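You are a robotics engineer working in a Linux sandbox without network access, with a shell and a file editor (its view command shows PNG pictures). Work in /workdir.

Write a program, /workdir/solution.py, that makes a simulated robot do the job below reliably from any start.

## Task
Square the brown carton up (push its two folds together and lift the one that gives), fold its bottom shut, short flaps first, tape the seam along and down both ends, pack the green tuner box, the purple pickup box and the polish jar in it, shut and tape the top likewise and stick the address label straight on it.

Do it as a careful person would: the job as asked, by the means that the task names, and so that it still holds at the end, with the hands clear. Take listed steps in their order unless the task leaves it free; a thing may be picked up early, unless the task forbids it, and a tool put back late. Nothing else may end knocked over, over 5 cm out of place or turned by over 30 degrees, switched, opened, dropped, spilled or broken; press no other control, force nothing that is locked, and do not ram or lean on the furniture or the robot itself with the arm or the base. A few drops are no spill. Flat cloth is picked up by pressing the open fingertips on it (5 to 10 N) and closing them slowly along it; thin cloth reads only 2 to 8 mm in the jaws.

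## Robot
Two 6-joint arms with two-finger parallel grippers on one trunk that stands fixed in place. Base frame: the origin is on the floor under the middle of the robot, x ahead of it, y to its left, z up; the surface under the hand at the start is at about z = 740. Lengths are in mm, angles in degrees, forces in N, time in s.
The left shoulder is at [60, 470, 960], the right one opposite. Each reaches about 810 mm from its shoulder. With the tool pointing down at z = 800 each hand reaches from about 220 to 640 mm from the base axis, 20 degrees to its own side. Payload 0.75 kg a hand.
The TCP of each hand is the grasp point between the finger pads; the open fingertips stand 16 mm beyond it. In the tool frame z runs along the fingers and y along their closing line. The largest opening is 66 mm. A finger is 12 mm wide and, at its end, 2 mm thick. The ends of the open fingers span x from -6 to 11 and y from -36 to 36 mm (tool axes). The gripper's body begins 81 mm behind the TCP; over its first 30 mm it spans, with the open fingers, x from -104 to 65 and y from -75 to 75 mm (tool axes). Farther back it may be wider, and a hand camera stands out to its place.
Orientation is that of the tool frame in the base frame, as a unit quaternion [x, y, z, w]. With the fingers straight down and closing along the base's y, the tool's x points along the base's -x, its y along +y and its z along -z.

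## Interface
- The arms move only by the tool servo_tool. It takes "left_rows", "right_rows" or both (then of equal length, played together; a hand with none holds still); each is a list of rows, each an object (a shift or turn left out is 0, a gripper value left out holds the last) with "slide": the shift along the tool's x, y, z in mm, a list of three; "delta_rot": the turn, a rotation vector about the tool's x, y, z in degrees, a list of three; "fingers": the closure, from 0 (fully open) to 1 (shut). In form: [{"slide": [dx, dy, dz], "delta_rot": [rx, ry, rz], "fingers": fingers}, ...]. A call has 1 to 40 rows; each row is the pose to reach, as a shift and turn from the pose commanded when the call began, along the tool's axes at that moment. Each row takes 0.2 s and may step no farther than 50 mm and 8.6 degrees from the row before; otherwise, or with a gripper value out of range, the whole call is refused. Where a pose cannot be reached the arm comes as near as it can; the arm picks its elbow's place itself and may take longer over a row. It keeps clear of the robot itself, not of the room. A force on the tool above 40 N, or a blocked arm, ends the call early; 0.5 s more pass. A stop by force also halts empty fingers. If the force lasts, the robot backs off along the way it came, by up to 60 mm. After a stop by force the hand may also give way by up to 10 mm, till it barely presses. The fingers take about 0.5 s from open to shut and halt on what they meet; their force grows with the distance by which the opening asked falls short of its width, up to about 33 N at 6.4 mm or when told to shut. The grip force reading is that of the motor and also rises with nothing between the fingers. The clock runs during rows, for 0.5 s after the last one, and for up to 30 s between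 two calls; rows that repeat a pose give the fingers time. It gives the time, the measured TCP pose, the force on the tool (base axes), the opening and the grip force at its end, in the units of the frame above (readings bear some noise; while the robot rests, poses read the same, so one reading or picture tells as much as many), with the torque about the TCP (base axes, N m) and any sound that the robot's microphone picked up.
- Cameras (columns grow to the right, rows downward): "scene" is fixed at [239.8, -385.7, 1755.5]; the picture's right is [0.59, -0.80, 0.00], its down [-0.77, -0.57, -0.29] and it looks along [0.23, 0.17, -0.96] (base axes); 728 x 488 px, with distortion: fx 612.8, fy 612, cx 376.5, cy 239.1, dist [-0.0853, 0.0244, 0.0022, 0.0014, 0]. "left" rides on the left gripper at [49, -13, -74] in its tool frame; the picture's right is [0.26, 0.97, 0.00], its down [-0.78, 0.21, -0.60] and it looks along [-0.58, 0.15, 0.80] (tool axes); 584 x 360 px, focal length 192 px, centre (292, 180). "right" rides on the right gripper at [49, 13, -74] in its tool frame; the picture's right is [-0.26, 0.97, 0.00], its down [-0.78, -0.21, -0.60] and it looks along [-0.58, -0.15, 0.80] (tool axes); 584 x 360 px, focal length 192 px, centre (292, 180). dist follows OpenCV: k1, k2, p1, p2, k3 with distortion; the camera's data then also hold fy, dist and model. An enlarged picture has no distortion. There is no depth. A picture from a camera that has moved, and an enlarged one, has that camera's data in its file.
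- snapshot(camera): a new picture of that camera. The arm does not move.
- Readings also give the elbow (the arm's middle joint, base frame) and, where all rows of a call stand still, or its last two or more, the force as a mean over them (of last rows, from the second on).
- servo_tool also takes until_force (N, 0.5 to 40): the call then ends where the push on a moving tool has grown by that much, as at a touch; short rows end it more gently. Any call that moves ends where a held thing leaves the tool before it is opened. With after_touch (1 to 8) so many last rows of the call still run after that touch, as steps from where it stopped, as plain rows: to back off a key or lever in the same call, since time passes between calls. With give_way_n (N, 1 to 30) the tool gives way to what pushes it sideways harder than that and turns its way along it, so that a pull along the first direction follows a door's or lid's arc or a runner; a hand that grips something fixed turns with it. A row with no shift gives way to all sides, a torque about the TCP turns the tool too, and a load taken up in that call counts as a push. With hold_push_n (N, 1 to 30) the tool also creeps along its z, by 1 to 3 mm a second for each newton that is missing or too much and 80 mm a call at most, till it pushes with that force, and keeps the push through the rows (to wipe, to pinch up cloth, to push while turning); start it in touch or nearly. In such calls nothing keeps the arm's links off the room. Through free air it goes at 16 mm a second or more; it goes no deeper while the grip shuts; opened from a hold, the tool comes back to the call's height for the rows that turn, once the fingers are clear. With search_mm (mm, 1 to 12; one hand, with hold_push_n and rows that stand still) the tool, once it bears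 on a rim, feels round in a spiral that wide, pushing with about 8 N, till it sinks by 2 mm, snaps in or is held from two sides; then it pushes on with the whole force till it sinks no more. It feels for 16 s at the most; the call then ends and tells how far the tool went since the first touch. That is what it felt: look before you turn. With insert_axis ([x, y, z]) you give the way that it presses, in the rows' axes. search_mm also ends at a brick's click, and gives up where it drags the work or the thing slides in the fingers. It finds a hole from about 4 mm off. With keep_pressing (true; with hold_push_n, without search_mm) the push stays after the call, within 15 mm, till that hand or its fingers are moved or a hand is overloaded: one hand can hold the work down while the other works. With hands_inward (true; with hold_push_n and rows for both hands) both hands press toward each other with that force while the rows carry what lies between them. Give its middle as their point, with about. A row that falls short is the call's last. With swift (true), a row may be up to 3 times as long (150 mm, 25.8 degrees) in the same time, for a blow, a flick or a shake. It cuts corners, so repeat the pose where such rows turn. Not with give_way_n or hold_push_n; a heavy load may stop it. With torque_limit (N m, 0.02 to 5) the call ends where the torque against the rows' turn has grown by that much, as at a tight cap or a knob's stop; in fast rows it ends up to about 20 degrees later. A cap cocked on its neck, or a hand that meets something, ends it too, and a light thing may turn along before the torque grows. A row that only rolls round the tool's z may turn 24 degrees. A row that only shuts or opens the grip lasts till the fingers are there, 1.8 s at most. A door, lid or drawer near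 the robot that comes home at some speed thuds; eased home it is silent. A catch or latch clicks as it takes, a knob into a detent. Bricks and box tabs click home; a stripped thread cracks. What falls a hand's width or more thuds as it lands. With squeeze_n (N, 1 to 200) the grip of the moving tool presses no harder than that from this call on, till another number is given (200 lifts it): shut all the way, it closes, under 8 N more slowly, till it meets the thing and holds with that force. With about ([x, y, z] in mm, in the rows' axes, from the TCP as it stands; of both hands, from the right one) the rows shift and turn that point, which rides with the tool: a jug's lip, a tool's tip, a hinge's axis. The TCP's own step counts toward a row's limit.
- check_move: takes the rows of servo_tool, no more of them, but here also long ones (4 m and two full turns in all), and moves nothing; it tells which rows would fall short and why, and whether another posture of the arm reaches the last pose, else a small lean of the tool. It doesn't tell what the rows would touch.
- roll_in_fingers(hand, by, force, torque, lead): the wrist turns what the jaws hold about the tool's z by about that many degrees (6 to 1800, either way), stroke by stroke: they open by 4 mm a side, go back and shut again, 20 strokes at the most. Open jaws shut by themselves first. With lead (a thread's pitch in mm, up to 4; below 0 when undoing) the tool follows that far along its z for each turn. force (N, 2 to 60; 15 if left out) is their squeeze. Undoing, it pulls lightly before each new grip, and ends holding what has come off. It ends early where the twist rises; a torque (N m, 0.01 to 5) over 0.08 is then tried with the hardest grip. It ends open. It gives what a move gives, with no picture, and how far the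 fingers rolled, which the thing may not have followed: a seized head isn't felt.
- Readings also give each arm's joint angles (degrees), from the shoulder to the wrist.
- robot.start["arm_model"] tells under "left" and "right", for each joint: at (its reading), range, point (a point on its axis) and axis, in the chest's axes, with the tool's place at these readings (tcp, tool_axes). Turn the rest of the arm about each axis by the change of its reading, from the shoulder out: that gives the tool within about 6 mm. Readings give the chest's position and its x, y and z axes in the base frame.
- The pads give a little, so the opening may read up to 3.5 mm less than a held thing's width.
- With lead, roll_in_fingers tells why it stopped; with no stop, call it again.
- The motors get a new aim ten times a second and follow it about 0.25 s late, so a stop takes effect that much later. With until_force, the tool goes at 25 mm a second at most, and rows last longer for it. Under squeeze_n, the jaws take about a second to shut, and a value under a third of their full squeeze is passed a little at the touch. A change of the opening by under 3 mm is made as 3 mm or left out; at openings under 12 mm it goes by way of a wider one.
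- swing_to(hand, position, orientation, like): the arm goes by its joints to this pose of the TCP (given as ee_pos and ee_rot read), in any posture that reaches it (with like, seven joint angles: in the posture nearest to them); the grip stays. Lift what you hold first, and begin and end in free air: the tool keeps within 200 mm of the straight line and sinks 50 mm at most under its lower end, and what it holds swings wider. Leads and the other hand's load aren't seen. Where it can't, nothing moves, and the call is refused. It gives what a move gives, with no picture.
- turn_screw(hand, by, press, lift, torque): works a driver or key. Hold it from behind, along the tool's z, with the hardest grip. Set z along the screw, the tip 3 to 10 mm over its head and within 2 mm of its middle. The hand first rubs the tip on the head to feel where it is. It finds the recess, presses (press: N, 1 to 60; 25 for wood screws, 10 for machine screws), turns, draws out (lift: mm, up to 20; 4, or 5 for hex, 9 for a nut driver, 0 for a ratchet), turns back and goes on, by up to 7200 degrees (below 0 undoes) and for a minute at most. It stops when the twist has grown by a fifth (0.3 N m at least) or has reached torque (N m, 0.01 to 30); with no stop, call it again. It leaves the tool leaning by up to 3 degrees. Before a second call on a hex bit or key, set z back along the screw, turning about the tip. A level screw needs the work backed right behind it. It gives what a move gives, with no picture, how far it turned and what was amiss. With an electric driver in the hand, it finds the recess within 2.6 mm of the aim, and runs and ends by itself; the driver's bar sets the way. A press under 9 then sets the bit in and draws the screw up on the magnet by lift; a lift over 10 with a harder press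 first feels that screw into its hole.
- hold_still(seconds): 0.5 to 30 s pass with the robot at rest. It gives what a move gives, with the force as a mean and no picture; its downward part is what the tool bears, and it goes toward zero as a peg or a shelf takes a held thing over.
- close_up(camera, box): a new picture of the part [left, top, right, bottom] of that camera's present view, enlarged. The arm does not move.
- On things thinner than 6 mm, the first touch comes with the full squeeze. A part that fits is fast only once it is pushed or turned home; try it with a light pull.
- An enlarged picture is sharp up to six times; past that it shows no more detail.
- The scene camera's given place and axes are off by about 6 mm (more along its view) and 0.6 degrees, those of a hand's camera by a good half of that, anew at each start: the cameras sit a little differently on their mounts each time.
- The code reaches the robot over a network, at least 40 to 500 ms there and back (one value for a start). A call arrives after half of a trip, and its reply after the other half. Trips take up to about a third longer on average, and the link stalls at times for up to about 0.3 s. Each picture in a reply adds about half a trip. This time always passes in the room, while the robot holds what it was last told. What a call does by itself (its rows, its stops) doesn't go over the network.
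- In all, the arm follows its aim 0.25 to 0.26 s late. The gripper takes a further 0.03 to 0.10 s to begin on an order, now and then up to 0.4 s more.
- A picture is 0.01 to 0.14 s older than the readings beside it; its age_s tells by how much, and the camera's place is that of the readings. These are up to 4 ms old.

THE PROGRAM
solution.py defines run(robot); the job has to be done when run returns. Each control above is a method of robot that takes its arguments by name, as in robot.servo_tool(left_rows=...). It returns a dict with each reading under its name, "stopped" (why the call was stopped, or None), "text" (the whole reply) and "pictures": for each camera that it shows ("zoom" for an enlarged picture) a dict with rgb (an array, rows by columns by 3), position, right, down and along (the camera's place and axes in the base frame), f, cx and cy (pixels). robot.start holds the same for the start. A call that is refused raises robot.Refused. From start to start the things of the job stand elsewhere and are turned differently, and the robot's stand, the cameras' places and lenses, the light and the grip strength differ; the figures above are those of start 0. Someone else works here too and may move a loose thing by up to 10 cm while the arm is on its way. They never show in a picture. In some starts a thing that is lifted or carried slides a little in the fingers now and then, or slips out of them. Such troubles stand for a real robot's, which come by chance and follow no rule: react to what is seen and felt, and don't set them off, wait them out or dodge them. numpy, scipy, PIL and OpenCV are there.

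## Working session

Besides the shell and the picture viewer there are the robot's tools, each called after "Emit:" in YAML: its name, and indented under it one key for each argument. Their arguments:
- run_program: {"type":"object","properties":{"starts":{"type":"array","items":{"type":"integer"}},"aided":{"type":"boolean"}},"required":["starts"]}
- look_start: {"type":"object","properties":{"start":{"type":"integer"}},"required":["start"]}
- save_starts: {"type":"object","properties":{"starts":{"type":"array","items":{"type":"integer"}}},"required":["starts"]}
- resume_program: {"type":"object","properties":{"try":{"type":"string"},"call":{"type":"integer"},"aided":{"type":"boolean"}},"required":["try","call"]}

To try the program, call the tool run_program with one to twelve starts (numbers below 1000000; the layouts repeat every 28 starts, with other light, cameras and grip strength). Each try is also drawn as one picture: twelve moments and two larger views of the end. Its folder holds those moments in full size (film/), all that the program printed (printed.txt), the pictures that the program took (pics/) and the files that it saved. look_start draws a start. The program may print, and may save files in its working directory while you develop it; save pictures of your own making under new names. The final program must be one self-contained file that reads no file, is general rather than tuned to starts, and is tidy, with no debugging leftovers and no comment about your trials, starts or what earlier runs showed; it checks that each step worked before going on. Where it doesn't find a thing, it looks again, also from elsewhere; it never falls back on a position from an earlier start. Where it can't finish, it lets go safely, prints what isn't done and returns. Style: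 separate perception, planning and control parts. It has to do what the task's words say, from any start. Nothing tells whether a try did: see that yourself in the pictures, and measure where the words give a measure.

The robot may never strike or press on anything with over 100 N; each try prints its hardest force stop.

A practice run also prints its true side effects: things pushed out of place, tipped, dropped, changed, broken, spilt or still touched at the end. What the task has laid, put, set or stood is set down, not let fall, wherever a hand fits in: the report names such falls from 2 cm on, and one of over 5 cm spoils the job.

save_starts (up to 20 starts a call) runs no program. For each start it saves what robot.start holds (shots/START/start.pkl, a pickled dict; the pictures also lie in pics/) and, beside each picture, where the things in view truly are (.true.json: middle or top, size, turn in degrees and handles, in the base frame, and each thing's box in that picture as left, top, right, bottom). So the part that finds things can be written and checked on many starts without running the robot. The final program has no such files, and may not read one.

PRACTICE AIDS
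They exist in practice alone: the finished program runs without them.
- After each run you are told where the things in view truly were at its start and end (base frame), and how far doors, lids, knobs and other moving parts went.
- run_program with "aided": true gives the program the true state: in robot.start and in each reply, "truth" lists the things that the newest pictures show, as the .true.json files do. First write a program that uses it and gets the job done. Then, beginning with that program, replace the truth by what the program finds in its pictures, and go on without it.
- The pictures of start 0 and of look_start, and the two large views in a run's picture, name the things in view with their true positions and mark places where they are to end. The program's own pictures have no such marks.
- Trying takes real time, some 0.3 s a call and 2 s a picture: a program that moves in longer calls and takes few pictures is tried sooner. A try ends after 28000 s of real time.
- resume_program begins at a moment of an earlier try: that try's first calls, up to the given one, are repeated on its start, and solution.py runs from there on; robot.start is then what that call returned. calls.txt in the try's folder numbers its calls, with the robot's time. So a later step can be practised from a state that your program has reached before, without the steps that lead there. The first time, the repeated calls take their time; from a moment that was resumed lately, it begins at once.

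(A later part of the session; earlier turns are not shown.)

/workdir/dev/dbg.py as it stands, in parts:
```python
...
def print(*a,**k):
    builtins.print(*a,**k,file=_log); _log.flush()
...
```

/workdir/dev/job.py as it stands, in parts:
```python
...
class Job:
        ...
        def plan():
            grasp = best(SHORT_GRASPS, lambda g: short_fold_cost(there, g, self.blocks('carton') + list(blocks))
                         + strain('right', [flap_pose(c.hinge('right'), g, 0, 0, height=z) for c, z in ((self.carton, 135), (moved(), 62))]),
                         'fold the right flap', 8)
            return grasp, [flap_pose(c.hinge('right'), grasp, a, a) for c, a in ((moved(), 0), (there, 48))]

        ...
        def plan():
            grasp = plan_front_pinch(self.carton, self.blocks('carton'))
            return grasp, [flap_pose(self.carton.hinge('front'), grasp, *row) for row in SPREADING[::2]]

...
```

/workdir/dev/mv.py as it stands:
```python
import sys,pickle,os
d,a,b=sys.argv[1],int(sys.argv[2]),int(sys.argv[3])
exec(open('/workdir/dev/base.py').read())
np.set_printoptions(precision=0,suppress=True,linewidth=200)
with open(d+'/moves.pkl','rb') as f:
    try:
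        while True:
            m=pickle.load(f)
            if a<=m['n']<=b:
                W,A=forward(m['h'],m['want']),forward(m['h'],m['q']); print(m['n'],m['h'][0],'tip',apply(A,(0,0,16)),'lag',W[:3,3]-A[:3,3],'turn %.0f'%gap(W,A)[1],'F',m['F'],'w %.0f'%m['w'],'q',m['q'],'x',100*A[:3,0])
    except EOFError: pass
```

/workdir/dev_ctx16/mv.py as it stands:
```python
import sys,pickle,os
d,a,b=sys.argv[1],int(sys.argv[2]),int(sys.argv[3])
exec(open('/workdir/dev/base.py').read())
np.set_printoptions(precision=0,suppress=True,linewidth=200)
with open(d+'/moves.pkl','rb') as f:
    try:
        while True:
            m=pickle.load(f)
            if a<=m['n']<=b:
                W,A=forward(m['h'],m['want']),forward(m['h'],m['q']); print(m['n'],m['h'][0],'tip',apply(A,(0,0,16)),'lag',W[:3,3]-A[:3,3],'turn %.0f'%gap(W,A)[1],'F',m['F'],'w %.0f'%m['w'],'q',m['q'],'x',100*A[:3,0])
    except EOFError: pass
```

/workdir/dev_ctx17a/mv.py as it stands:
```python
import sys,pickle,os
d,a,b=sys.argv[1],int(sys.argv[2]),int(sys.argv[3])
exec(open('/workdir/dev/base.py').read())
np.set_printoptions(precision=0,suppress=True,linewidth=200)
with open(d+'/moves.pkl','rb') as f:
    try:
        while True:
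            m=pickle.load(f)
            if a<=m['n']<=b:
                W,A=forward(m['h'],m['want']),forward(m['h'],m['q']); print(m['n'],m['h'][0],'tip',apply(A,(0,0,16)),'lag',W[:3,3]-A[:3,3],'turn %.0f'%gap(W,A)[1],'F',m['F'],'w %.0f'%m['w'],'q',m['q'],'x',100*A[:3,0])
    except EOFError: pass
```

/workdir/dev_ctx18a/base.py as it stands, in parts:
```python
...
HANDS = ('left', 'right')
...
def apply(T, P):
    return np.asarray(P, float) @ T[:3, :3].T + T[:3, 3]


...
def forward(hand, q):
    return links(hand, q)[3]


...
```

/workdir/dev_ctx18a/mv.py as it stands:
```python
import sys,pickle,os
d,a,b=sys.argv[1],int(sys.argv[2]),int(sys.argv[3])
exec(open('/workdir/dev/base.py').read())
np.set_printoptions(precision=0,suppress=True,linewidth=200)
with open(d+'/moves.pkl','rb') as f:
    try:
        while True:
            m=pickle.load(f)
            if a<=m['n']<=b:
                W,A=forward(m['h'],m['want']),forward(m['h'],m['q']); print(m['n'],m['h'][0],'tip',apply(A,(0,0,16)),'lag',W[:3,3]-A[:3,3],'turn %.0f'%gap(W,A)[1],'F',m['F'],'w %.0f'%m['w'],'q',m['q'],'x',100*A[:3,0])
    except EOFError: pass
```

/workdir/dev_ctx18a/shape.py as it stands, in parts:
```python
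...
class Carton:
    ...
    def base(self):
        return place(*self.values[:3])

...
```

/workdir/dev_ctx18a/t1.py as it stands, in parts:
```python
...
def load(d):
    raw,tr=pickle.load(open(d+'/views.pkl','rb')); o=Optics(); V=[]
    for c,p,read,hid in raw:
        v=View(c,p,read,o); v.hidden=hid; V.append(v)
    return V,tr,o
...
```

```bash
cd /workdir; sed -n '/^class Arm/,$p' dev/base.py
```

```text
class Arm:
    """One arm: where it truly is, where it is wanted, and the order that makes up for offsets, sag and friction."""

    def __init__(self, hand):
        self.hand = hand
        self.offset = np.zeros(6)
        self.bias = np.zeros(6)
        self.drag = np.zeros(6)
        self.push, self.point, self.load = np.zeros(3), vec(0, 0, 16), []
        self.read = self.want = self.sent = None
        self.in_step = False

    @property
    def q(self):
        return self.read + self.offset

    @property
    def at(self):
        return forward(self.hand, self.q)

    @property
    def goal(self):
        return forward(self.hand, self.want)

    @property
    def lag(self):
        return self.goal[:3, 3] - self.at[:3, 3]

    def stay(self):
        self.want, self.sent, self.drag, self.push = self.q, forward(self.hand, self.read), np.zeros(6), np.zeros(3)
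        self.in_step = False

    def order(self, q, drag, push):
        weight = torques(self.hand, q, WEIGHTS)
        sag = vec(0, 0.17, -0.1, 0, 0, 0) - vec(0, 0.25, 0, 0.79, 1.0, 0) * weight
        friction = vec(0.2, 0.56 + 0.07 * abs(weight[1]), 0.4, 0.23, 0.24, 0.2)
        effort = torques(self.hand, q, [(3, self.point, push)] + self.load) / STIFFNESS
        return np.clip(q - self.offset + sag + effort + self.bias + drag * friction, LOW + 0.3, HIGH - 0.3)

    def orders(self, qs, pushes):
        want, drag, out = self.want, self.drag, []
        for q, push in zip(qs, pushes):
            drag = np.clip(drag + (q - want) / 0.25, -1, 1)
            want = q
            out.append((want, drag, push, forward(self.hand, self.order(q, drag, push))))
        return out


class Rig:
    """The two arms, driven by true poses."""

    def __init__(self, robot):
        self.robot = robot
        self.arm = {h: Arm(h) for h in HANDS}
        self.take(robot.start)
        for arm in self.arm.values():
            arm.stay()

    def take(self, reply):
        short = re.search(r'.*out of reach.*', reply['text'])
        self.reply = reply = dict(reply, stopped=reply.get('stopped') or (short and short.group()))
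        for h, arm in self.arm.items():
            arm.read = refined(h, np.delete(np.array(reply[h + '_joint angles'], float), 2), reply[h + '_ee_pos'])
            arm.force = np.array(reply.get(h + '_mean force', reply[h + '_force']), float)
            arm.width = reply[h + '_grip_width']
        return reply

    def goal(self, hand):
        return self.arm[hand].goal

    def at(self, hand):
        return self.arm[hand].at

    def play(self, paths, fingers=None, **options):
        """Takes the hands through their poses, one pose a row."""
        joints = {h: list(accumulate(path, lambda q, T: nearest(h, T, q), initial=self.arm[h].want))[1:] for h, path in paths.items()}
        return self.drive(joints, fingers, **options)

    def drive(self, joints, fingers=None, push=None, loose=False, **options):
        """Plays joint angles; push gives the force that a hand is to exert at the end, or one for each row."""
        n, plan = max(len(qs) for qs in joints.values()), {}
        for h, qs in joints.items():
            arm = self.arm[h]
            forces = np.asarray((push or {}).get(h, arm.push), float)
            forces = np.linspace(arm.push, forces, n + 1)[1:] if forces.ndim == 1 else forces
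            plan[h] = arm.orders(qs + qs[-1:] * (n - len(qs)), forces)
        grips = [{h: {'fingers': float(np.ravel(f)[min(i, np.size(f) - 1)])} for h, f in (fingers or {}).items()} for i in range(n)]
        first = 0
        while first < n:
            steps, last, rows = [], {h: self.arm[h].sent for h in plan}, {}
            for i in range(first, min(first + 40, n)):
                k = max(len(line(last[h], plan[h][i][3], 48.0, 8.3)) for h in plan)
                steps += [(i, j + 1 == k, {h: blend(last[h], plan[h][i][3], (j + 1) / k) for h in plan}) for j in range(k)]
                last = steps[-1][2]
            for h in plan:
                moves = [(i, inv(self.arm[h].sent) @ sent[h]) for i, _, sent in steps[:40]]
                rows[h + '_rows'] = [{'slide': D[:3, 3].tolist(), 'delta_rot': rotvec(D[:3, :3]).tolist(), **grips[i].get(h, {})} for i, D in moves]
            reply = self.take(self.robot.servo_tool(**rows, **options))
            stop = reply['stopped'] or ''
            row = re.search(r'row (\d+)', stop)
            i, reached, sent = steps[min(int(row.group(1)) if row else 40, 40, len(steps)) - 1]
            first = i + reached
            for h in plan:
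                self.arm[h].want, self.arm[h].drag, self.arm[h].push, self.arm[h].sent = *plan[h][i][:3], sent[h]
            if stop:
                self.recover(stop, plan)
                if not (loose and 'left the tool' in stop):
                    break
        self.reply = reply
        return reply

    def recover(self, stop, moving):
        """After a stop both arms are told to stay where they are: one that was not at fault takes up its push again."""
        for h, arm in self.arm.items():
            if h + ' hand' in stop or list(moving) == [h]:
                arm.stay()
            elif 'out of reach' not in stop:
                arm.sent = forward(h, arm.read)
        for h, arm in self.arm.items():
            if h not in moving and arm.push.any() and 'out of reach' not in stop:
                self.drive({h: [arm.want]})

    def move(self, hand, *targets, mm=30.0, deg=7.0, fingers=None, push=None, **options):
        path = route(self.goal(hand), targets, mm, deg)
        return self.play({hand: path}, None if fingers is None else {hand: fingers}, push=None if push is None else {hand: push}, **options)

    def touch(self, hand, way, distance, give=4.0, step=3.0):
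        """Steps on from free air till the hand stays behind by give; tells whether it met something."""
        arm, way = self.arm[hand], unit(way)
        least = np.inf
        for _ in range(int(np.ceil(distance / step))):
            self.move(hand, shifted(arm.goal, step * way))
            least = min(least, arm.lag @ way)
            if self.reply['stopped'] or arm.lag @ way > least + give:
                return True
        return False

    def both(self, L, R, mm=30.0, deg=7.0, fingers=None, **options):
        ends = {'left': L, 'right': R}
        n = max(len(line(self.goal(h), T, mm, deg)) for h, T in ends.items())
        return self.play({h: [blend(self.goal(h), T, (i + 1) / n) for i in range(n)] for h, T in ends.items()}, fingers, **options)

    def grip(self, hand, closure, rows=3, **options):
        return self.drive({hand: [self.arm[hand].want] * rows}, {hand: closure}, **options)

    def swing(self, hand, q):
        arm = self.arm[hand]
        drag = np.clip((q - arm.q) / 0.25, -1, 1)
        order = arm.order(q, drag, np.zeros(3))
        T = forward(hand, order)
        try:
            reply = self.take(self.robot.swing_to(hand=hand, position=T[:3, 3].tolist(), like=np.insert(order, 2, 0.0).tolist(),
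                                                  orientation=Rotation.from_matrix(T[:3, :3]).as_quat().tolist()))
        except self.robot.Refused:
            return arm.stay()
        arm.want, arm.drag, arm.push, arm.sent, arm.in_step = q, drag, np.zeros(3), T, True
        if reply['stopped']:
            arm.stay()

    def lower(self, hand, *targets, mm=15.0):
        """Takes a hand down from pose to pose while nothing is in its way; tells whether it got through."""
        return all(not self.move(hand, T, mm=mm)['stopped'] and self.arm[hand].lag[2] > -9 for T in targets)

    def trim(self, hand):
        """In free air: takes what the arm still lags, as under a load, into its later orders."""
        arm = self.arm[hand]
        arm.bias = np.clip(arm.bias + arm.want - arm.q, -6, 6)


def route(A, targets, mm=30.0, deg=7.0):
    path = []
    for B in targets:
        path += line(A, B, mm, deg)
        A = B
    return path
```

```bash
cd /workdir; cat > tmp/lf.py <<'E'
import sys,pickle,glob,re
exec(open('/workdir/dev/base.py').read())
for d in sorted(glob.glob('/workdir/runs/09[13]_*')+glob.glob('/workdir/runs/08[5-9]_*')+glob.glob('/workdir/runs/090_*')):
    try: L=open(d+'/log.txt').read()
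    except: continue
    ms=[]
    with open(d+'/moves.pkl','rb') as f:
        try:
            while True: ms.append(pickle.load(f))
        except EOFError: pass
    for m in re.finditer(r'see #(\d+)[^\n]*\n(?:   ![^\n]*\n|    \d[^\n]*\n|\[bend_corners\][^\n]*\n     ~[^\n]*\n|plan[^\n]*\n)*\[lift_fold\] #(\d+)[^\n]*\n     ~[^\n]*wall (\d+)',L):
        a,b=int(m[1]),int(m[2])
        R=[(x['n'],apply(forward('right',x['q']),(0,0,16)),forward('right',x['want'])[:3,3]-forward('right',x['q'])[:3,3]) for x in ms if x['h']=='right' and a<x['n']<=b]
        z=np.array([r[1][2] for r in R]); i=int(np.argmin(z[:25]))
        print(d[13:],a,'wall',m[3],'touch z %.1f'%z[i],'then',' '.join('%.1f'%(v-z[i]) for v in z[i+1:i+12]),'lag %.0f'%R[i+2][2][2],'n',len(R)-i)
E
python3 tmp/lf.py
```

```text
/086_start1 88 wall 71 touch z 756.0 then 6.7 7.1 7.3 7.2 7.5 7.5 7.7 8.0 7.6 90.2 173.7 lag 1 n 16
/086_start10 89 wall 71 touch z 754.7 then 5.7 6.9 7.2 7.2 7.5 7.5 7.6 7.5 7.4 90.1 173.9 lag 1 n 16
/086_start18 87 wall 71 touch z 753.4 then 7.4 8.2 8.0 7.4 7.2 7.2 6.9 6.8 92.3 174.2 173.4 lag -0 n 15
/086_start19 86 wall 71 touch z 755.8 then 5.2 7.3 7.0 7.6 8.0 7.8 7.9 91.7 173.3 173.3 173.0 lag 1 n 15
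/086_start2 88 wall 71 touch z 755.4 then 6.9 8.3 8.1 7.6 8.0 8.0 7.5 8.0 91.5 173.1 172.7 lag -0 n 15
/086_start20 88 wall 70 touch z 754.4 then 8.1 8.5 8.6 8.4 8.3 8.2 8.2 8.4 92.7 172.8 173.0 lag -0 n 15
/086_start44 113 wall 70 touch z 754.9 then 8.7 9.4 9.2 9.8 9.7 10.5 10.4 10.3 93.7 173.1 172.7 lag -1 n 15
/086_start5 69 wall 69 touch z 757.2 then 6.5 7.7 7.6 8.2 8.3 8.6 8.7 8.9 8.8 91.5 171.8 lag 0 n 16
/086_start5 115 wall 69 touch z 914.7 then 1.5 0.6 0.5 1.4 1.6 0.8 1.2 1.5 1.5 1.3 1.3 lag 0 n 21
/086_start5 157 wall 69 touch z 915.1 then 1.0 1.0 1.0 1.3 0.6 0.4 0.6 0.8 0.6 0.3 0.1 lag -1 n 19
/086_start5 199 wall 69 touch z 914.6 then 0.3 0.1 0.9 1.3 1.4 1.1 1.2 1.6 1.9 66.9 lag 1 n 11
/086_start5 241 wall 69 touch z 915.0 then 0.6 0.1 0.1 0.2 0.1 0.0 0.5 0.7 0.1 0.5 0.4 lag 0 n 20
/086_start5 283 wall 69 touch z 914.6 then 0.3 0.8 0.8 0.7 0.3 0.5 1.5 0.5 1.1 0.7 1.4 lag -0 n 20
/086_start5 325 wall 69 touch z 916.3 then 0.5 1.4 1.4 2.3 3.4 4.2 5.6 6.4 7.3 8.1 8.9 lag -2 n 20
/091_start10 89 wall 71 touch z 754.3 then 5.1 6.5 6.6 6.6 6.6 7.0 7.3 7.3 7.0 89.8 173.9 lag 1 n 16
/091_start12 88 wall 72 touch z 754.9 then 6.8 7.8 8.1 8.1 7.6 7.8 7.6 7.2 7.6 8.5 91.5 lag 0 n 17
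/091_start18 114 wall 71 touch z 753.1 then 10.5 10.7 11.0 11.9 12.1 12.1 11.6 11.4 95.7 174.2 173.7 lag -3 n 15
/091_start19 86 wall 70 touch z 755.8 then 4.9 7.5 6.8 7.3 7.8 7.5 8.2 92.4 173.2 173.5 172.9 lag 0 n 15
/091_start20 88 wall 71 touch z 754.5 then 7.6 8.3 8.7 7.7 8.0 7.6 7.6 8.1 92.5 173.2 172.9 lag -0 n 15
/091_start44 102 wall 2 touch z 755.0 then 10.0 11.6 11.5 11.5 11.9 11.6 12.5 12.6 12.7 12.5 12.3 lag -4 n 23
/091_start44 154 wall 70 touch z 754.7 then 9.1 10.5 11.3 11.5 10.9 10.8 10.7 10.9 10.8 94.8 173.7 lag -3 n 16
/091_start5 69 wall 69 touch z 756.9 then 7.3 8.2 8.5 8.5 8.7 9.0 9.2 9.4 9.0 90.5 172.3 lag -0 n 16
/091_start9 100 wall 70 touch z 754.4 then 7.4 7.8 7.3 7.6 7.7 7.8 7.2 7.0 91.9 173.2 173.6 lag 0 n 16
/093_start11 69 wall 71 touch z 753.8 then 0.0 7.3 9.6 8.1 8.4 8.7 8.7 8.8 8.0 7.8 90.8 lag 1 n 18
/093_start13 88 wall 70 touch z 755.1 then 4.4 7.3 7.1 7.4 7.7 7.9 8.2 7.7 6.9 90.5 172.2 lag 1 n 16
/093_start15 69 wall 71 touch z 754.1 then 6.6 7.9 7.6 7.5 7.3 7.2 7.8 7.6 7.5 8.3 8.2 lag 0 n 18
/093_start28 100 wall 2 touch z 753.6 then 11.8 13.3 12.8 13.2 13.4 12.9 13.3 13.2 13.6 13.1 13.2 lag -5 n 23
/093_start28 153 wall 2 touch z 753.6 then 12.4 13.5 13.3 13.8 13.4 13.5 13.1 13.3 13.1 13.4 14.0 lag -5 n 23
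/093_start28 207 wall 2 touch z 753.5 then 13.4 14.4 15.1 14.4 14.4 14.7 14.3 15.0 14.7 14.9 15.1 lag -6 n 23
/093_start28 262 wall 2 touch z 753.5 then 13.9 14.9 15.4 14.9 15.8 15.0 14.7 15.0 15.0 14.6 15.5 lag -7 n 23
/093_start28 317 wall 2 touch z 753.2 then 15.9 15.8 16.0 15.8 15.9 16.6 16.5 16.4 16.3 16.5 16.3 lag -8 n 23
/093_start28 372 wall 2 touch z 753.4 then 15.3 17.3 17.1 16.7 17.2 17.6 17.6 17.1 17.0 17.0 16.9 lag -9 n 23
/093_start28 427 wall 2 touch z 753.6 then 16.1 17.3 17.2 17.7 17.8 18.0 17.3 17.3 17.4 17.3 18.0 lag -9 n 23
/093_start3 88 wall 72 touch z 754.5 then 5.7 7.2 6.7 7.2 8.0 8.5 8.3 8.7 91.6 173.0 172.3 lag 1 n 15
/093_start44 87 wall 71 touch z 754.9 then 7.6 7.9 7.9 7.9 7.6 7.5 7.3 7.0 6.8 90.7 173.4 lag 0 n 16
/093_start5 78 wall 2 touch z 756.3 then 7.8 9.4 10.2 10.6 10.7 11.1 11.5 11.8 11.6 91.7 171.3 lag -1 n 16
/093_start5 125 wall 70 touch z 756.2 then 4.2 5.5 6.2 6.7 7.1 7.8 8.2 8.9 90.5 172.8 172.4 lag 2 n 15
/093_start8 87 wall 70 touch z 755.8 then 6.5 8.5 8.6 8.6 8.9 8.8 8.8 8.9 8.7 90.5 172.9 lag -0 n 16
```

```bash
cd /workdir; python3 dev/mv.py runs/093_start28 1 480 | grep ' r tip' | awk 'NR<45 || NR%12==0' | cut -c1-130; grep -c swing runs/093_start28/calls.txt; grep -n swing runs/093_start28/calls.txt | head -30
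```

```text
3 r tip [ 263. -305. 1126.] lag [ 0.  0. -2.] turn 1 F [6. 5. 6.] w 66 q [ 47. -31. 106. -10.  86.  26.] x [-87. -32. -37.]
9 r tip [ 371. -498. 1063.] lag [ 1. -1.  1.] turn 1 F [-9.  5. -6.] w 0 q [ -29.   -8.  103.   35.   94. -104.] x [-21. -78. -59.
13 r tip [ 209. -172. 1047.] lag [-1.  0.  2.] turn 0 F [ -0. -10.  -3.] w 0 q [ 84.  -3. 100. -32.  92.  81.] x [-86. -12. -50.]
17 r tip [ 362. -257. 1106.] lag [0. 0. 2.] turn 0 F [ 1.  1. -4.] w 0 q [ 40.  -5.  85.  -8.  90. -60.] x [ 15. -99.   2.]
22 r tip [ 274. -434. 1012.] lag [ 0. -1.  1.] turn 0 F [ 6. -4.  3.] w 0 q [-35. -36. 140.  46.  83.  44.] x [-16.  79.  59.]
26 r tip [ 309. -550. 1098.] lag [-0. -0.  4.] turn 1 F [-6.  1. -7.] w 66 q [-20. -28. 108.   3.  85. -10.] x [-95.  17. -26.]
78 r tip [ 436. -266.  860.] lag [-3.  1. -5.] turn 1 F [-10.  -6.   1.] w 66 q [29. 21. 98. -0. 61. 34.] x [-100.    8.   -1.]
82 r tip [ 436. -264.  765.] lag [-3. -1. -5.] turn 1 F [3. 2. 4.] w 66 q [ 29.  31. 102.  -0.  46.  34.] x [-100.    8.   -1.]
83 r tip [ 436. -265.  763.] lag [-3. -1. -6.] turn 1 F [2. 2. 4.] w 66 q [ 29.  31. 102.  -0.  46.  34.] x [-100.    8.   -1.]
84 r tip [ 436. -265.  758.] lag [-3. -1. -4.] turn 1 F [-1.  0.  4.] w 66 q [ 29.  32. 102.  -0.  45.  34.] x [-100.    8.   -1.]
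85 r tip [ 436. -265.  756.] lag [-3.  0. -5.] turn 1 F [0. 0. 4.] w 66 q [ 29.  32. 102.  -0.  45.  34.] x [-100.    8.   -1.]
86 r tip [ 436. -266.  754.] lag [-3.  0. -6.] turn 1 F [1. 0. 6.] w 66 q [ 29.  33. 102.  -0.  45.  34.] x [-100.    8.   -1.]
87 r tip [ 436. -265.  753.] lag [-3. -0. -8.] turn 1 F [-1. -1. 13.] w 66 q [ 29.  33. 102.  -0.  45.  34.] x [-100.    8.   -1.]
88 r tip [ 436. -266.  753.] lag [-3.  0. -8.] turn 1 F [-0. -0. 18.] w 66 q [ 29.  33. 102.  -0.  45.  34.] x [-100.    8.   -1.]
89 r tip [ 440. -303.  753.] lag [-5. -2. -8.] turn 1 F [10.  8.  1.] w 66 q [ 24.  31. 106.  -0.  42.  25.] x [-100.    1.   -2.]
90 r tip [ 440. -306.  753.] lag [-5.  1. -8.] turn 1 F [ 4.  4. -1.] w 66 q [ 24.  31. 106.  -1.  42.  24.] x [-100.    0.   -2.]
91 r tip [ 439. -309.  858.] lag [-4.  4. -3.] turn 1 F [-0. -1. -6.] w 66 q [ 23.  18. 102.  -0.  59.  24.] x [-100.    1.   -1.]
92 r tip [ 400. -580. 1046.] lag [-1. -0. -4.] turn 0 F [ 0.  0. -7.] w 66 q [ -38.    8.   89.   35.  101. -116.] x [-13. -77. -6
97 r tip [ 416. -502.  837.] lag [-3.  1. -5.] turn 1 F [ 2. -1.  4.] w 66 q [-19.  18. 113.  27.  61. -36.] x [-100.   -1.   -1.]
101 r tip [ 418. -501.  774.] lag [-4.  0. -6.] turn 1 F [ 2. -2.  4.] w 66 q [-19.  27. 114.  31.  52. -42.] x [-100.   -1.   -1.
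109 r tip [ 416. -500.  771.] lag [-3. -0. -5.] turn 0 F [-2. -0.  4.] w 66 q [-19.  27. 114.  31.  52. -42.] x [-100.   -1.   -1.
110 r tip [ 416. -500.  768.] lag [-3. -0. -4.] turn 0 F [-1. -0.  5.] w 66 q [-19.  27. 114.  31.  51. -42.] x [-100.   -1.   -1.
111 r tip [ 416. -500.  767.] lag [-3. -0. -5.] turn 0 F [-1.  0.  4.] w 66 q [-19.  28. 114.  31.  51. -42.] x [-100.   -1.   -1.
112 r tip [ 417. -500.  765.] lag [-3. -0. -5.] turn 0 F [-4.  0.  4.] w 66 q [-19.  28. 114.  31.  51. -42.] x [-100.   -1.   -1.
113 r tip [ 417. -500.  763.] lag [-3. -0. -5.] turn 0 F [-1.  0.  5.] w 66 q [-19.  28. 114.  31.  50. -42.] x [-100.   -1.   -1.
114 r tip [ 416. -500.  761.] lag [-3. -0. -5.] turn 0 F [-1. -1.  5.] w 66 q [-19.  28. 114.  31.  50. -42.] x [-100.   -1.   -0.
115 r tip [ 416. -500.  759.] lag [-2. -0. -5.] turn 0 F [-4.  1.  4.] w 66 q [-19.  29. 114.  31.  50. -43.] x [-100.   -1.   -0.
116 r tip [ 416. -500.  757.] lag [-2. -0. -5.] turn 0 F [-3.  0.  4.] w 66 q [-19.  29. 114.  31.  50. -43.] x [-100.   -1.   -0.
117 r tip [ 416. -500.  755.] lag [-2. -0. -5.] turn 0 F [-2.  0.  4.] w 66 q [-19.  29. 114.  32.  50. -43.] x [-100.   -1.   -0.
118 r tip [ 416. -500.  754.] lag [-2. -1. -6.] turn 0 F [-8.  2.  8.] w 65 q [-19.  29. 114.  32.  49. -43.] x [-100.   -1.   -0.
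119 r tip [ 416. -500.  754.] lag [-2. -0. -8.] turn 0 F [-10.   1.  13.] w 65 q [-19.  29. 114.  32.  49. -43.] x [-100.   -1.   
120 r tip [ 416. -501.  765.] lag [-3.  0. -4.] turn 0 F [ 6. -2. -8.] w 66 q [-19.  28. 114.  31.  51. -42.] x [-100.   -2.   -0.
121 r tip [ 418. -486.  767.] lag [-4.  1. -5.] turn 0 F [10. -4. -7.] w 66 q [-17.  27. 115.  32.  50. -41.] x [-100.   -1.   -1.
122 r tip [ 417. -482.  766.] lag [-4.  1. -5.] turn 1 F [10. -5. -6.] w 66 q [-16.  27. 116.  32.  49. -40.] x [-100.   -1.   -1.
123 r tip [ 418. -479.  767.] lag [-5.  1. -5.] turn 1 F [10. -5. -6.] w 66 q [-16.  27. 116.  32.  49. -40.] x [-100.   -1.   -1.
124 r tip [ 418. -477.  767.] lag [-4.  1. -5.] turn 1 F [ 8. -4. -5.] w 66 q [-15.  27. 116.  33.  49. -40.] x [-100.   -1.   -1.
125 r tip [ 418. -474.  766.] lag [-4.  1. -5.] turn 1 F [ 9. -4. -6.] w 66 q [-15.  27. 116.  33.  49. -40.] x [-100.   -1.   -1.
126 r tip [ 418. -471.  767.] lag [-4.  2. -5.] turn 1 F [10. -3. -6.] w 66 q [-15.  26. 116.  33.  49. -40.] x [-100.   -1.   -1.
127 r tip [ 418. -468.  767.] lag [-4.  1. -5.] turn 1 F [10. -4. -6.] w 66 q [-14.  26. 117.  33.  48. -40.] x [-100.   -1.   -1.
128 r tip [ 418. -465.  767.] lag [-4.  1. -6.] turn 1 F [10. -4. -6.] w 66 q [-14.  26. 117.  33.  48. -39.] x [-100.   -1.   -1.
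129 r tip [ 418. -462.  767.] lag [-4.  1. -5.] turn 1 F [10. -3. -5.] w 66 q [-13.  26. 117.  34.  48. -39.] x [-100.   -1.   -1.
130 r tip [ 418. -459.  767.] lag [-5.  1. -5.] turn 1 F [10. -3. -5.] w 66 q [-13.  26. 117.  34.  48. -39.] x [-100.   -1.   -1.
131 r tip [ 417. -455.  767.] lag [-4.  1. -5.] turn 1 F [10. -4. -6.] w 66 q [-12.  26. 118.  34.  47. -39.] x [-100.   -1.   -1.
132 r tip [ 417. -453.  767.] lag [-4.  1. -5.] turn 1 F [10. -3. -6.] w 66 q [-12.  26. 118.  34.  47. -39.] x [-100.   -1.   -1.
136 r tip [ 417. -441.  767.] lag [-4.  1. -5.] turn 1 F [ 9. -4. -6.] w 66 q [-10.  26. 118.  35.  46. -38.] x [-100.   -1.   -1.
166 r tip [ 413. -496.  765.] lag [-1. -1. -5.] turn 0 F [-3.  1.  3.] w 66 q [-18.  27. 115.  32.  50. -42.] x [-100.   -1.   -0.
178 r tip [ 416. -473.  767.] lag [-4.  0. -5.] turn 0 F [ 9. -4. -6.] w 66 q [-15.  26. 117.  33.  48. -40.] x [-100.   -1.   -1.
190 r tip [ 415. -438.  767.] lag [-3.  1. -6.] turn 1 F [ 9. -3. -6.] w 66 q [ -9.  25. 119.  35.  46. -37.] x [-100.   -0.   -1.
220 r tip [ 413. -497.  766.] lag [-1. -1. -6.] turn 1 F [-2. -1.  5.] w 66 q [-18.  27. 116.  31.  50. -42.] x [-100.   -1.   -1.
232 r tip [ 415. -475.  768.] lag [-3. -0. -6.] turn 1 F [10. -4. -6.] w 66 q [-15.  26. 117.  33.  48. -40.] x [-100.   -0.   -1.
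244 r tip [ 414. -440.  769.] lag [-2.  1. -7.] turn 1 F [10. -3. -6.] w 66 q [-10.  25. 119.  35.  46. -37.] x [-100.   -1.   -1.
274 r tip [ 412. -496.  769.] lag [ 0. -1. -7.] turn 0 F [-3.  1.  4.] w 66 q [-18.  26. 116.  31.  50. -42.] x [-100.   -1.   -0.
286 r tip [ 414. -479.  769.] lag [-2.  0. -7.] turn 1 F [10. -4. -6.] w 66 q [-16.  26. 117.  32.  49. -40.] x [-100.   -0.   -1.
298 r tip [ 413. -442.  770.] lag [-2. -0. -8.] turn 1 F [11. -4. -5.] w 66 q [-10.  25. 119.  35.  46. -37.] x [-100.   -1.   -1.
327 r tip [ 413. -496.  771.] lag [-0. -2. -7.] turn 1 F [-1. -0.  5.] w 66 q [-18.  26. 116.  31.  51. -42.] x [-100.   -1.   -1.
339 r tip [ 413. -496.  769.] lag [-0. -1. -8.] turn 1 F [ 7. -3. -7.] w 66 q [-18.  26. 116.  31.  50. -41.] x [-100.   -0.   -1.
351 r tip [ 413. -448.  769.] lag [-1. -0. -8.] turn 1 F [10. -3. -6.] w 66 q [-11.  25. 119.  35.  46. -38.] x [-100.   -0.   -1.
373 r tip [ 413. -496.  777.] lag [-0. -1. -9.] turn 1 F [ 0. -0.  3.] w 66 q [-18.  25. 116.  31.  51. -41.] x [-100.   -1.   -1.
392 r tip [ 411. -495.  754.] lag [  1.  -2. -10.] turn 1 F [-10.   3.  10.] w 65 q [-18.  29. 116.  32.  49. -44.] x [-100.   -1.
404 r tip [ 412. -454.  770.] lag [ 0. -1. -9.] turn 1 F [ 9. -4. -6.] w 66 q [-12.  25. 119.  34.  47. -39.] x [-100.   -1.   -1.
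418 r tip [ 398. -569. 1051.] lag [ 3. -4. -9.] turn 0 F [ 0.  0. -5.] w 66 q [ -36.    6.   90.   35.  101. -115.] x [-13. -77. -
446 r tip [ 409. -495.  757.] lag [ 3. -3. -9.] turn 1 F [-4.  2.  5.] w 66 q [-18.  28. 116.  32.  49. -44.] x [-100.   -2.   -1.
458 r tip [ 411. -460.  771.] lag [ 1. -1. -9.] turn 1 F [ 9. -3. -6.] w 66 q [-13.  25. 119.  33.  47. -39.] x [-100.   -1.   -1.
470 r tip [ 410. -424.  772.] lag [  2.  -1. -10.] turn 1 F [10. -3. -7.] w 66 q [ -7.  24. 120.  36.  44. -36.] x [-100.   -1.   
3
2:2 4.2 s swing_to
4:4 9.0 s swing_to
65:65 152.1 s swing_to
```

```bash
cd /workdir; python3 dev/mv.py runs/093_start15 462 520 | cut -c1-140; sed -n '/close_flaps done #4/,$p' runs/093_start15/log.txt | head -40
```

```text
464 l tip [ 316. -185.  917.] lag [-0. -1. -3.] turn 0 F [-7. 23. -3.] w 46 q [ 71.  48.  49. -13.  42.  21.] x [-41.  62. -67.]
465 l tip [ 316. -185.  916.] lag [-1. -1. -2.] turn 0 F [-6. 16.  0.] w 2 q [ 71.  48.  49. -13.  42.  21.] x [-41.  62. -67.]
466 l tip [ 377. -140.  853.] lag [ 8. -1. -1.] turn 1 F [-5.  6. 18.] w 46 q [64. 48. 61. -8. 30. 12.] x [-41.  63. -66.]
467 l tip [ 377. -140.  853.] lag [ 8. -1. -0.] turn 1 F [-4.  4. 24.] w 46 q [64. 48. 61. -8. 30. 12.] x [-41.  63. -66.]
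469 r tip [ 507. -274.  916.] lag [1. 2. 0.] turn 1 F [-1.  0. -6.] w 0 q [ 4. 37. 75. 49. 88. 63.] x [-21.  58.  78.]
471 r tip [ 396. -485. 1088.] lag [ 2. -0.  0.] turn 1 F [11. -5.  4.] w 0 q [ -25.   -2.   93.   38.   99. -102.] x [-14. -77. -63.]
475 r tip [ 466. -681.  863.] lag [ 0. -0.  0.] turn 0 F [ 1. -1.  4.] w 53 q [-37.  13. 121.  58.  26.  95.] x [79. -2. 62.]
477 r tip [ 475. -682.  804.] lag [ 2. -1. -1.] turn 0 F [-7.  5.  4.] w 53 q [-36.  22. 121.  79.  20.  74.] x [79. -4. 61.]
478 r tip [ 478. -681.  755.] lag [-0. -2. -2.] turn 0 F [-7.  4.  6.] w 53 q [-36.  31. 120. 102.  20.  50.] x [78. -4. 62.]
479 r tip [ 479. -682.  756.] lag [-1. -1. -2.] turn 1 F [-5.  3.  6.] w 22 q [-36.  31. 120. 103.  20.  49.] x [78. -4. 62.]
481 l tip [ 378. -140.  853.] lag [ 8. -1. -1.] turn 1 F [ 2. -8. 15.] w 46 q [64. 48. 62. -8. 29. 12.] x [-41.  63. -66.]
482 r tip [ 490. -689.  795.] lag [-11.   5. -29.] turn 4 F [-12.  10.  22.] w 0 q [-36.  26. 120.  98.  20.  56.] x [75. -3. 66.]
483 r tip [ 498. -694.  794.] lag [-19.  10. -42.] turn 6 F [-11.   7.  28.] w 0 q [-36.  27. 119. 103.  21.  50.] x [73. -2. 69.]
484 r tip [ 497. -701.  795.] lag [-18.  17. -42.] turn 6 F [-8.  2. 27.] w 66 q [-37.  27. 118. 103.  21.  52.] x [72. -7. 69.]
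485 r tip [ 478. -686.  844.] lag [-0.  2. -7.] turn 1 F [ 0.  0. -6.] w 66 q [-36.  17. 120.  65.  22.  89.] x [78. -4. 63.]
486 r tip [ 479. -686.  871.] lag [-1.  2. -8.] turn 1 F [ 1.  1. -6.] w 53 q [-36.  13. 118.  55.  24. 100.] x [78. -4. 63.]
489 r tip [ 460. -660.  862.] lag [ 1. -0.  1.] turn 0 F [ 8. -7. -4.] w 53 q [-32.   9. 126.  59.  17. 103.] x [ 78. -12.  62.]
491 r tip [ 460. -660.  804.] lag [ 1. -1. -0.] turn 0 F [ 1. -2.  3.] w 53 q [-32.  19. 128.  97.  15.  63.] x [ 78. -11.  61.]
492 r tip [ 460. -659.  754.] lag [ 1. -2. -0.] turn 0 F [-6.  3.  6.] w 53 q [-32.  28. 128. 127.  18.  32.] x [ 78. -11.  62.]
493 r tip [ 462. -660.  754.] lag [-1. -1. -0.] turn 0 F [-7.  4.  6.] w 22 q [-32.  28. 127. 127.  19.  32.] x [ 78. -11.  62.]
495 l tip [ 377. -140.  854.] lag [ 8. -1. -1.] turn 1 F [ 3. -8. 13.] w 46 q [64. 48. 62. -9. 29. 13.] x [-41.  63. -66.]
496 r tip [ 473. -665.  787.] lag [-11.   4. -21.] turn 3 F [-9.  8. 16.] w 0 q [-32.  24. 127. 120.  18.  40.] x [ 75. -11.  66.]
497 r tip [ 480. -669.  787.] lag [-18.   8. -34.] turn 5 F [-11.   7.  25.] w 0 q [-33.  25. 126. 127.  20.  33.] x [72. -9. 69.]
498 r tip [ 482. -666.  786.] lag [-19.   5. -33.] turn 6 F [-7.  8. 24.] w 66 q [-32.  25. 126. 126.  20.  32.] x [72. -7. 69.]
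499 r tip [ 461. -661.  825.] lag [ 0.  0. -5.] turn 1 F [ 1. -1. -5.] w 66 q [-33.  15. 128.  88.  15.  73.] x [ 77. -11.  63.]
500 r tip [ 462. -662.  869.] lag [-0.  1. -5.] turn 1 F [ 1.  2. -6.] w 53 q [-33.   9. 126.  60.  17. 102.] x [ 77. -11.  63.]
503 r tip [ 457. -690.  862.] lag [ 2. -1.  1.] turn 0 F [-7.  6.  2.] w 53 q [-39.  12. 121.  58.  25.  95.] x [79. -4. 61.]
505 r tip [ 458. -691.  803.] lag [ 0. -0.  0.] turn 0 F [ 1. -2.  4.] w 53 q [-39.  21. 123.  84.  21.  69.] x [78. -6. 62.]
506 r tip [ 458. -690.  754.] lag [ 0. -2. -0.] turn 0 F [-5.  4.  5.] w 53 q [-38.  30. 123. 104.  21.  47.] x [79. -6. 62.]
507 r tip [ 459. -691.  753.] lag [-0. -1.  0.] turn 0 F [-4.  3.  5.] w 22 q [-38.  30. 123. 105.  21.  46.] x [78. -6. 62.]
509 l tip [ 377. -139.  853.] lag [ 8. -2. -1.] turn 1 F [-6.  8. 13.] w 46 q [64. 48. 62. -8. 29. 12.] x [-41.  63. -66.]
510 r tip [ 472. -699.  795.] lag [-13.   7. -29.] turn 4 F [-11.   8.  21.] w 0 q [-38.  25. 122. 100.  21.  52.] x [75. -5. 66.]
511 r tip [ 479. -703.  795.] lag [-20.  11. -42.] turn 6 F [-14.  11.  32.] w 0 q [-38.  26. 122. 107.  22.  45.] x [72. -4. 69.]
513 l tip [ 378. -140.  853.] lag [ 7. -1. -1.] turn 1 F [  2. -10.  14.] w 46 q [64. 48. 62. -8. 29. 12.] x [-41.  63. -66.]
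514 r tip [ 460. -688.  872.] lag [-2. -4. -6.] turn 1 F [-1.  0. -7.] w 7 q [-38.  11. 122.  57.  24.  98.] x [78. -5. 62.]
515 r tip [ 463. -687.  875.] lag [ -4.  -4. -11.] turn 2 F [-2. -0.  4.] w 52 q [-38.  11. 122.  59.  24.  95.] x [77. -4. 64.]
518 r tip [ 465. -769.  865.] lag [ 1. -1. -2.] turn 0 F [-7. 11.  0.] w 52 q [-52.  33.  85.  42.  66.  74.] x [64. 45. 62.]
     ~ close_flaps done #470 t=831 cpu 10: C 505,-165,792 y-58.0 t90; wall 87; Blrfb 89,89,90,90; Tlrfb 90,90,90,90
   see #474 0.94 433,-211,32,92,90,92,90,91 err 5,-2,0,5
plan steady the carton (80 140 30 0) 0.9
plan reach the tape gun 5 0.1
   !480 stopped in row 9 (right hand): the held thing left the tool; the commanded pose is now the measured one
[put] #485 t=862 | R 478,-686,844 lag 0,2,-7 F 0,0,-6 w 66
plan reach the tape gun 5 0.2
plan reach the tape gun 5 0.4
   !494 stopped in row 8 (right hand): the held thing left the tool; the commanded pose is now the measured one
[put] #499 t=880 | R 461,-661,825 lag 0,0,-5 F 1,-1,-5 w 66
plan reach the tape gun 5 0.4
plan reach the tape gun 0 0.0
   !508 stopped in row 11 (right hand): the held thing left the tool; the commanded pose is now the measured one
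   !512 stopped in row 2 (right hand): the force on the tool passed its limit at 40 N (the readings are from after the stop); the commanded pose is now the measured one
[put] #514 t=901 | R 460,-688,872 lag -2,-4,-6 F -1,0,-7 w 7
plan reach the tape gun 0 0.1
plan reach the tape gun 0 0.0
FAILED tape #519 Trouble('the tape gun could not be taken up') take_gun:2211 < g:2640 < lay_tape:2344 < tape:2360 < run:2600
     ~ end C 505,-165,792 y-58.0 t90; wall 87; Blrfb -,89,90,90; Tlrfb 90,90,90,90
[end] #520 t=907 | L 378,-140,853 lag 8,-2,-1 F 2,-7,16 w 46 | R 465,-769,865 lag 1,-1,-2 F -7,11,0 w 52
```

```bash
cd /workdir; python3 dev/mv.py runs/093_start8 255 300 | cut -c1-140; sed -n '/close_flaps done #2/,/tape done/p' runs/093_start8/log.txt | head -20
```

```text
257 r tip [ 267.  -22. 1075.] lag [2. 1. 1.] turn 1 F [  1. -13.   1.] w 22 q [ 88.  16.  85. -66.  80.  42.] x [-19. -85. -50.]
258 r tip [ 265.  -18. 1075.] lag [2. 1. 2.] turn 1 F [  1. -14.   0.] w 22 q [ 89.  17.  84. -66.  81.  42.] x [-18. -85. -49.]
259 r tip [ 262.  -15. 1075.] lag [2. 0. 2.] turn 1 F [  2. -16.  -0.] w 22 q [ 89.  18.  83. -66.  81.  42.] x [-18. -85. -50.]
260 r tip [ 259.  -12. 1075.] lag [3. 0. 2.] turn 1 F [  1. -15.  -1.] w 22 q [ 89.  19.  83. -66.  82.  42.] x [-18. -85. -49.]
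261 r tip [ 253.   -7. 1068.] lag [ 7. -1.  9.] turn 2 F [  1. -12.  -7.] w 21 q [ 90.  20.  82. -64.  82.  44.] x [-21. -83. -52.]
262 r tip [ 242.   13. 1042.] lag [1. 1. 1.] turn 1 F [  1. -16.  -7.] w 22 q [ 92.  27.  78. -69.  86.  43.] x [-17. -88. -44.]
263 r tip [ 244.   13. 1031.] lag [-2.  3. -1.] turn 2 F [-2.  2. -1.] w 22 q [ 92.  30.  77. -70.  87.  43.] x [-16. -90. -41.]
264 r tip [ 251.    5. 1002.] lag [-3.  4.  4.] turn 1 F [-5. 22. -6.] w 22 q [ 91.  29.  83. -69.  83.  50.] x [-18. -88. -44.]
265 r tip [ 267.  -19. 1022.] lag [-3.  4.  5.] turn 1 F [-2. 17. -3.] w 22 q [ 88.  19.  90. -65.  75.  53.] x [-24. -80. -55.]
266 r tip [ 248.    5. 1038.] lag [ 1.  1. -1.] turn 0 F [  1. -16.  -7.] w 22 q [ 90.  21.  83. -64.  78.  50.] x [-22. -80. -56.]
267 r tip [ 266.  -15. 1153.] lag [-0. -1.  2.] turn 0 F [ -0.   0. -10.] w 22 q [ 87.  14.  71. -59.  83.  34.] x [-25. -76. -60.]
268 l tip [ 417. -146.  986.] lag [4. 1. 1.] turn 0 F [-0. -1. -7.] w 0 q [ 49.  50.  43.  52.  50. -66.] x [  3.  50. -87.]
271 r tip [ 503. -556.  865.] lag [ -3.   0. -11.] turn 2 F [2. 0. 3.] w 0 q [-20.  10. 126.  76.  20.  82.] x [73. 12. 67.]
273 r tip [ 506. -556.  784.] lag [ -7.   1. -17.] turn 2 F [-15.   3.  23.] w 0 q [-20.  25. 127. 119.  22.  37.] x [72. 12. 68.]
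274 r tip [ 515. -558.  784.] lag [-16.   3. -31.] turn 5 F [-19.   6.  35.] w 0 q [-20.  26. 126. 123.  24.  32.] x [70. 12. 71.]
276 r tip [ 500. -557.  860.] lag [-1.  1. -6.] turn 1 F [-1.  2. -6.] w 6 q [-20.  11. 127.  75.  20.  84.] x [74. 10. 66.]
277 l tip [ 202.   64. 1125.] lag [ 3. -1. -5.] turn 2 F [  2. -10.   5.] w 0 q [ 81. -16. 107. -29.  46.  39.] x [-37.  51. -77.]
278 r tip [ 426. -477. 1094.] lag [ 2.  1. -7.] turn 1 F [-4.  3. -6.] w 6 q [ -24.   11.   80.   45.  111. -112.] x [  7. -65. -76.]
288 l tip [301. -92. 919.] lag [ -2.   1. -16.] turn 2 F [-2. 11.  4.] w 66 q [ 73.  27. 100.  68. -18. -58.] x [-29.  38. -88.]
290 r tip [ 475. -328.  898.] lag [ 1. -0. -2.] turn 0 F [-10.  -2.   2.] w 66 q [ 3. 34. 77. 33. 93. 51.] x [-46.  61.  64.]
294 l tip [303. -92. 860.] lag [-0. -2. -3.] turn 0 F [-0.  1.  4.] w 66 q [ 72.  33. 101.  51. -20. -40.] x [-29.  40. -87.]
294 r tip [ 468. -327.  854.] lag [ 1. -1. -2.] turn 0 F [ 4. -1.  4.] w 66 q [ 4. 37. 82. 33. 86. 48.] x [-45.  62.  64.]
295 l tip [ 313. -104.  860.] lag [-1. -2. -2.] turn 1 F [-5. 10.  4.] w 66 q [ 71.  36.  97.  53. -19. -43.] x [-28.  40. -87.]
295 r tip [ 459. -315.  853.] lag [ 1.  0. -1.] turn 1 F [16. -0. -4.] w 66 q [ 5. 36. 85. 34. 84. 48.] x [-45.  62.  65.]
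296 l tip [ 313. -105.  859.] lag [-2. -1. -2.] turn 0 F [-13.  25.   5.] w 66 q [ 71.  36.  96.  54. -18. -44.] x [-28.  41. -87.]
296 r tip [ 459. -314.  854.] lag [ 1. -0. -2.] turn 0 F [ 27. -12.  -4.] w 66 q [ 5. 35. 85. 34. 84. 49.] x [-44.  62.  64.]
297 l tip [364. -21. 862.] lag [ 1.  1. -5.] turn 0 F [-9. 19.  6.] w 66 q [ 47.  39. 112. -37. -57.  18.] x [ -3.  15. -99.]
297 r tip [ 417. -263.  850.] lag [-1. -0. -2.] turn 1 F [  7. -13.   2.] w 66 q [  0.  39. 108.  73.  84.  33.] x [-5. 24. 97.]
298 l tip [363. -20. 954.] lag [ 1.  1. -1.] turn 0 F [ 6.  1. -7.] w 66 q [ 47.  29. 114. -37. -59.  21.] x [   1.   -0. -100.]
298 r tip [ 415. -261.  944.] lag [ 1. -0. -1.] turn 1 F [ 15. -10.  -9.] w 66 q [ -0.  33. 109.  81.  98.  38.] x [  0.  -1. 100.]
299 l tip [364. -19. 946.] lag [ 0. -0. -2.] turn 1 F [-9. 20.  5.] w 66 q [  47.   31.  113.  -37.  -61. -159.] x [  0.   1. 100.]
299 r tip [ 415. -260.  956.] lag [ 1. -1. -3.] turn 1 F [ 15. -11.  -8.] w 66 q [  -0.   32.  109.   81.   98. -141.] x [  -0.    1. -100.]
300 l tip [364. -16. 847.] lag [-1.  1. -4.] turn 1 F [-9. 24.  5.] w 66 q [  48.   36.  111.  -44.  -44. -156.] x [  7. -32.  95.]
300 r tip [ 415. -262.  855.] lag [ 1.  1. -2.] turn 1 F [ -5. -15.   5.] w 66 q [   0.   40.  108.   74.   87. -148.] x [  4. -19. -98.]
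     ~ close_flaps done #225 t=396 cpu 9: C 310,-260,876 y-54.0 t90; wall 88; Blrfb 90,90,90,90
   see #229 0.96 385,-205,36,88,90,91,90,91 err 3,5,0,-1
plan steady the carton (30 140 30 0) 0.4
plan reach the tape gun 0 0.1
[take_gun] #236 t=425 | R 577,-443,1033 lag 3,-1,1 F -14,5,-7 w 22
     ~  C 309,-259,877 y-54.0 t90; wall 88; Blrfb 90,90,90,90
   gunfit -2,-2,-2 0,-3,-1 0.83
  gun #242 U0 -135,0,-46 phi -43 lag 0,0,-1 w 22
  gun #243 U0 -133,0,-45 phi -43 lag -3,0,-1 w 22
  gun #244 U0 -128,-1,8 phi -43 lag -5,2,-3 w 22 rip rip
  gun #245 U0 -94,-2,23 phi -18 lag -9,1,-2 w 22 rip
  gun #246 U0 -84,-1,21 phi -14 lag -7,-1,-3 w 22
  gun #247 U0 23,2,17 phi -13 lag -2,-3,1 w 22 rip rip rip
[steady] #251 t=449 | L 418,-145,937 lag 4,-1,0 F 11,-11,20 w 0
     ~  C 310,-261,876 y-54.0 t90; wall 88; Blrfb 90,90,90,90
  gun #253 U0 54,4,16 phi -6 lag -4,-4,2 w 22 rip
   follow #256 0.89 385,-206,36,89,90,91,90,91 err 3,5,0,0
  gun #257 U0 113,3,11 phi 50 lag -1,-2,1 w 22 rip rip
  gun #258 U0 117,2,11 phi 50 lag -1,-2,2 w 22
  gun #259 U0 121,3,11 phi 50 lag -1,-2,2 w 22
```

```bash
cd /workdir; cat > tmp/drift.py <<'E'
import sys,pickle,glob,re
exec(open('/workdir/dev/base.py').read())
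for d in sorted(glob.glob('/workdir/runs/09[13]_*')):
    ms=[]
    with open(d+'/moves.pkl','rb') as f:
        try:
            while True: ms.append(pickle.load(f))
        except EOFError: pass
    if ms[-1]['n']<450: continue
    sw=[l.split()[0] for l in open(d+'/calls.txt') if 'swing' in l]
    print(d[14:],'swings',*sw)
    for h in HANDS:
        o=[]
        for a in range(0,700,100):
            R=[forward(h,x['want'])[:3,3]-forward(h,x['q'])[:3,3] for x in ms if x['h']==h and a<=x['n']<a+100 and not x['push'].any() and forward(h,x['q'])[2,3]>980 and (x['w']>50 or x['w']<1)]
            if R: o.append('%d,%d,%d'%tuple(np.round(np.median(R,0))))
        print('    ',h,' | '.join(o))
E
python3 tmp/drift.py
```

```text
091_start10 swings 2 4
     left 0,0,1 | 1,0,0 | 0,1,0 | 0,0,3 | 0,1,3 | 0,0,2
     right 0,0,2 | 0,0,3 | 1,0,2 | 0,2,1 | 0,1,1 | 0,0,2
091_start18 swings 2 4 76
     left 0,0,1 | 1,0,2 | 2,0,-2 | 0,1,3 | 0,0,3 | -1,1,3
     right 0,0,2 | 0,0,-1 | 0,2,-4 | 0,2,-1 | 0,1,0 | 1,1,-3 | 2,-1,-3
091_start19 swings 2 4
     left 1,-1,2 | 0,0,1 | 1,2,2 | -1,1,2 | 0,1,3
     right 0,0,1 | 1,0,2 | 0,0,1 | 0,1,2 | 1,1,1 | 1,0,2
091_start20 swings 2 4
     left 0,0,-1 | 0,-1,0 | 0,2,-7 | -1,0,1 | 0,1,1
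     right 1,0,1 | 1,0,2 | 2,0,1 | 0,1,1 | 1,0,-1 | 1,-1,-1
091_start44 swings 2 4 65
     left 0,0,2 | 1,0,3 | 1,1,2 | 2,-1,3 | 1,2,3 | 1,1,3
     right 0,0,1 | -1,-1,-1 | 0,0,-1 | 1,-1,-2 | -1,1,-1 | -1,0,-4 | 1,-2,-4
091_start9 swings 2 4 155
     left 0,0,1 | 1,0,1 | 1,1,2 | 0,0,2 | -1,1,3 | 2,0,3
     right 0,-1,1 | 1,0,2 | 0,0,1 | 0,1,1 | 0,0,1 | 0,0,2
093_start11 swings 2 4
     left 1,0,2 | 1,-1,-1 | 1,1,0 | 1,-2,2 | 1,1,1
     right 0,-1,1 | 0,0,1 | 1,0,1 | 0,1,0 | 1,0,1 | 0,-1,0
093_start13 swings 2 4
     left 0,-1,1 | 1,0,0 | 1,1,0 | 1,1,2 | 0,1,4 | 1,0,2
     right 0,0,1 | 0,1,4 | 1,1,1 | 1,2,3 | 0,1,2 | 0,0,2
093_start15 swings 2 4 487 501 516
     left 1,0,2 | 1,0,0 | 0,0,1 | -2,1,2
     right 0,0,2 | 1,1,2 | 1,0,2 | 0,2,2 | 2,0,0
093_start28 swings 2 4 65
     left 1,-1,0 | -1,0,2 | 0,0,3 | 0,0,3 | 0,-1,2
     right 0,0,1 | 0,-1,-5 | 2,-2,-7 | 2,-3,-8 | 4,-4,-10
093_start44 swings 2 4
     left 0,0,2 | 0,1,1 | 1,1,3 | 1,0,3 | 0,0,3 | 2,0,3
     right 0,-1,2 | 1,1,3 | 1,0,2 | 0,1,2 | 0,-1,1 | 0,-1,1
093_start8 swings 2 4 272 279 289
     left 0,0,0 | 0,0,2 | 4,0,-2 | -1,1,2 | -1,1,2 | 1,0,3
     right 0,0,2 | 1,0,2 | 2,0,0 | 1,1,2 | 1,0,1 | 0,-1,1
```

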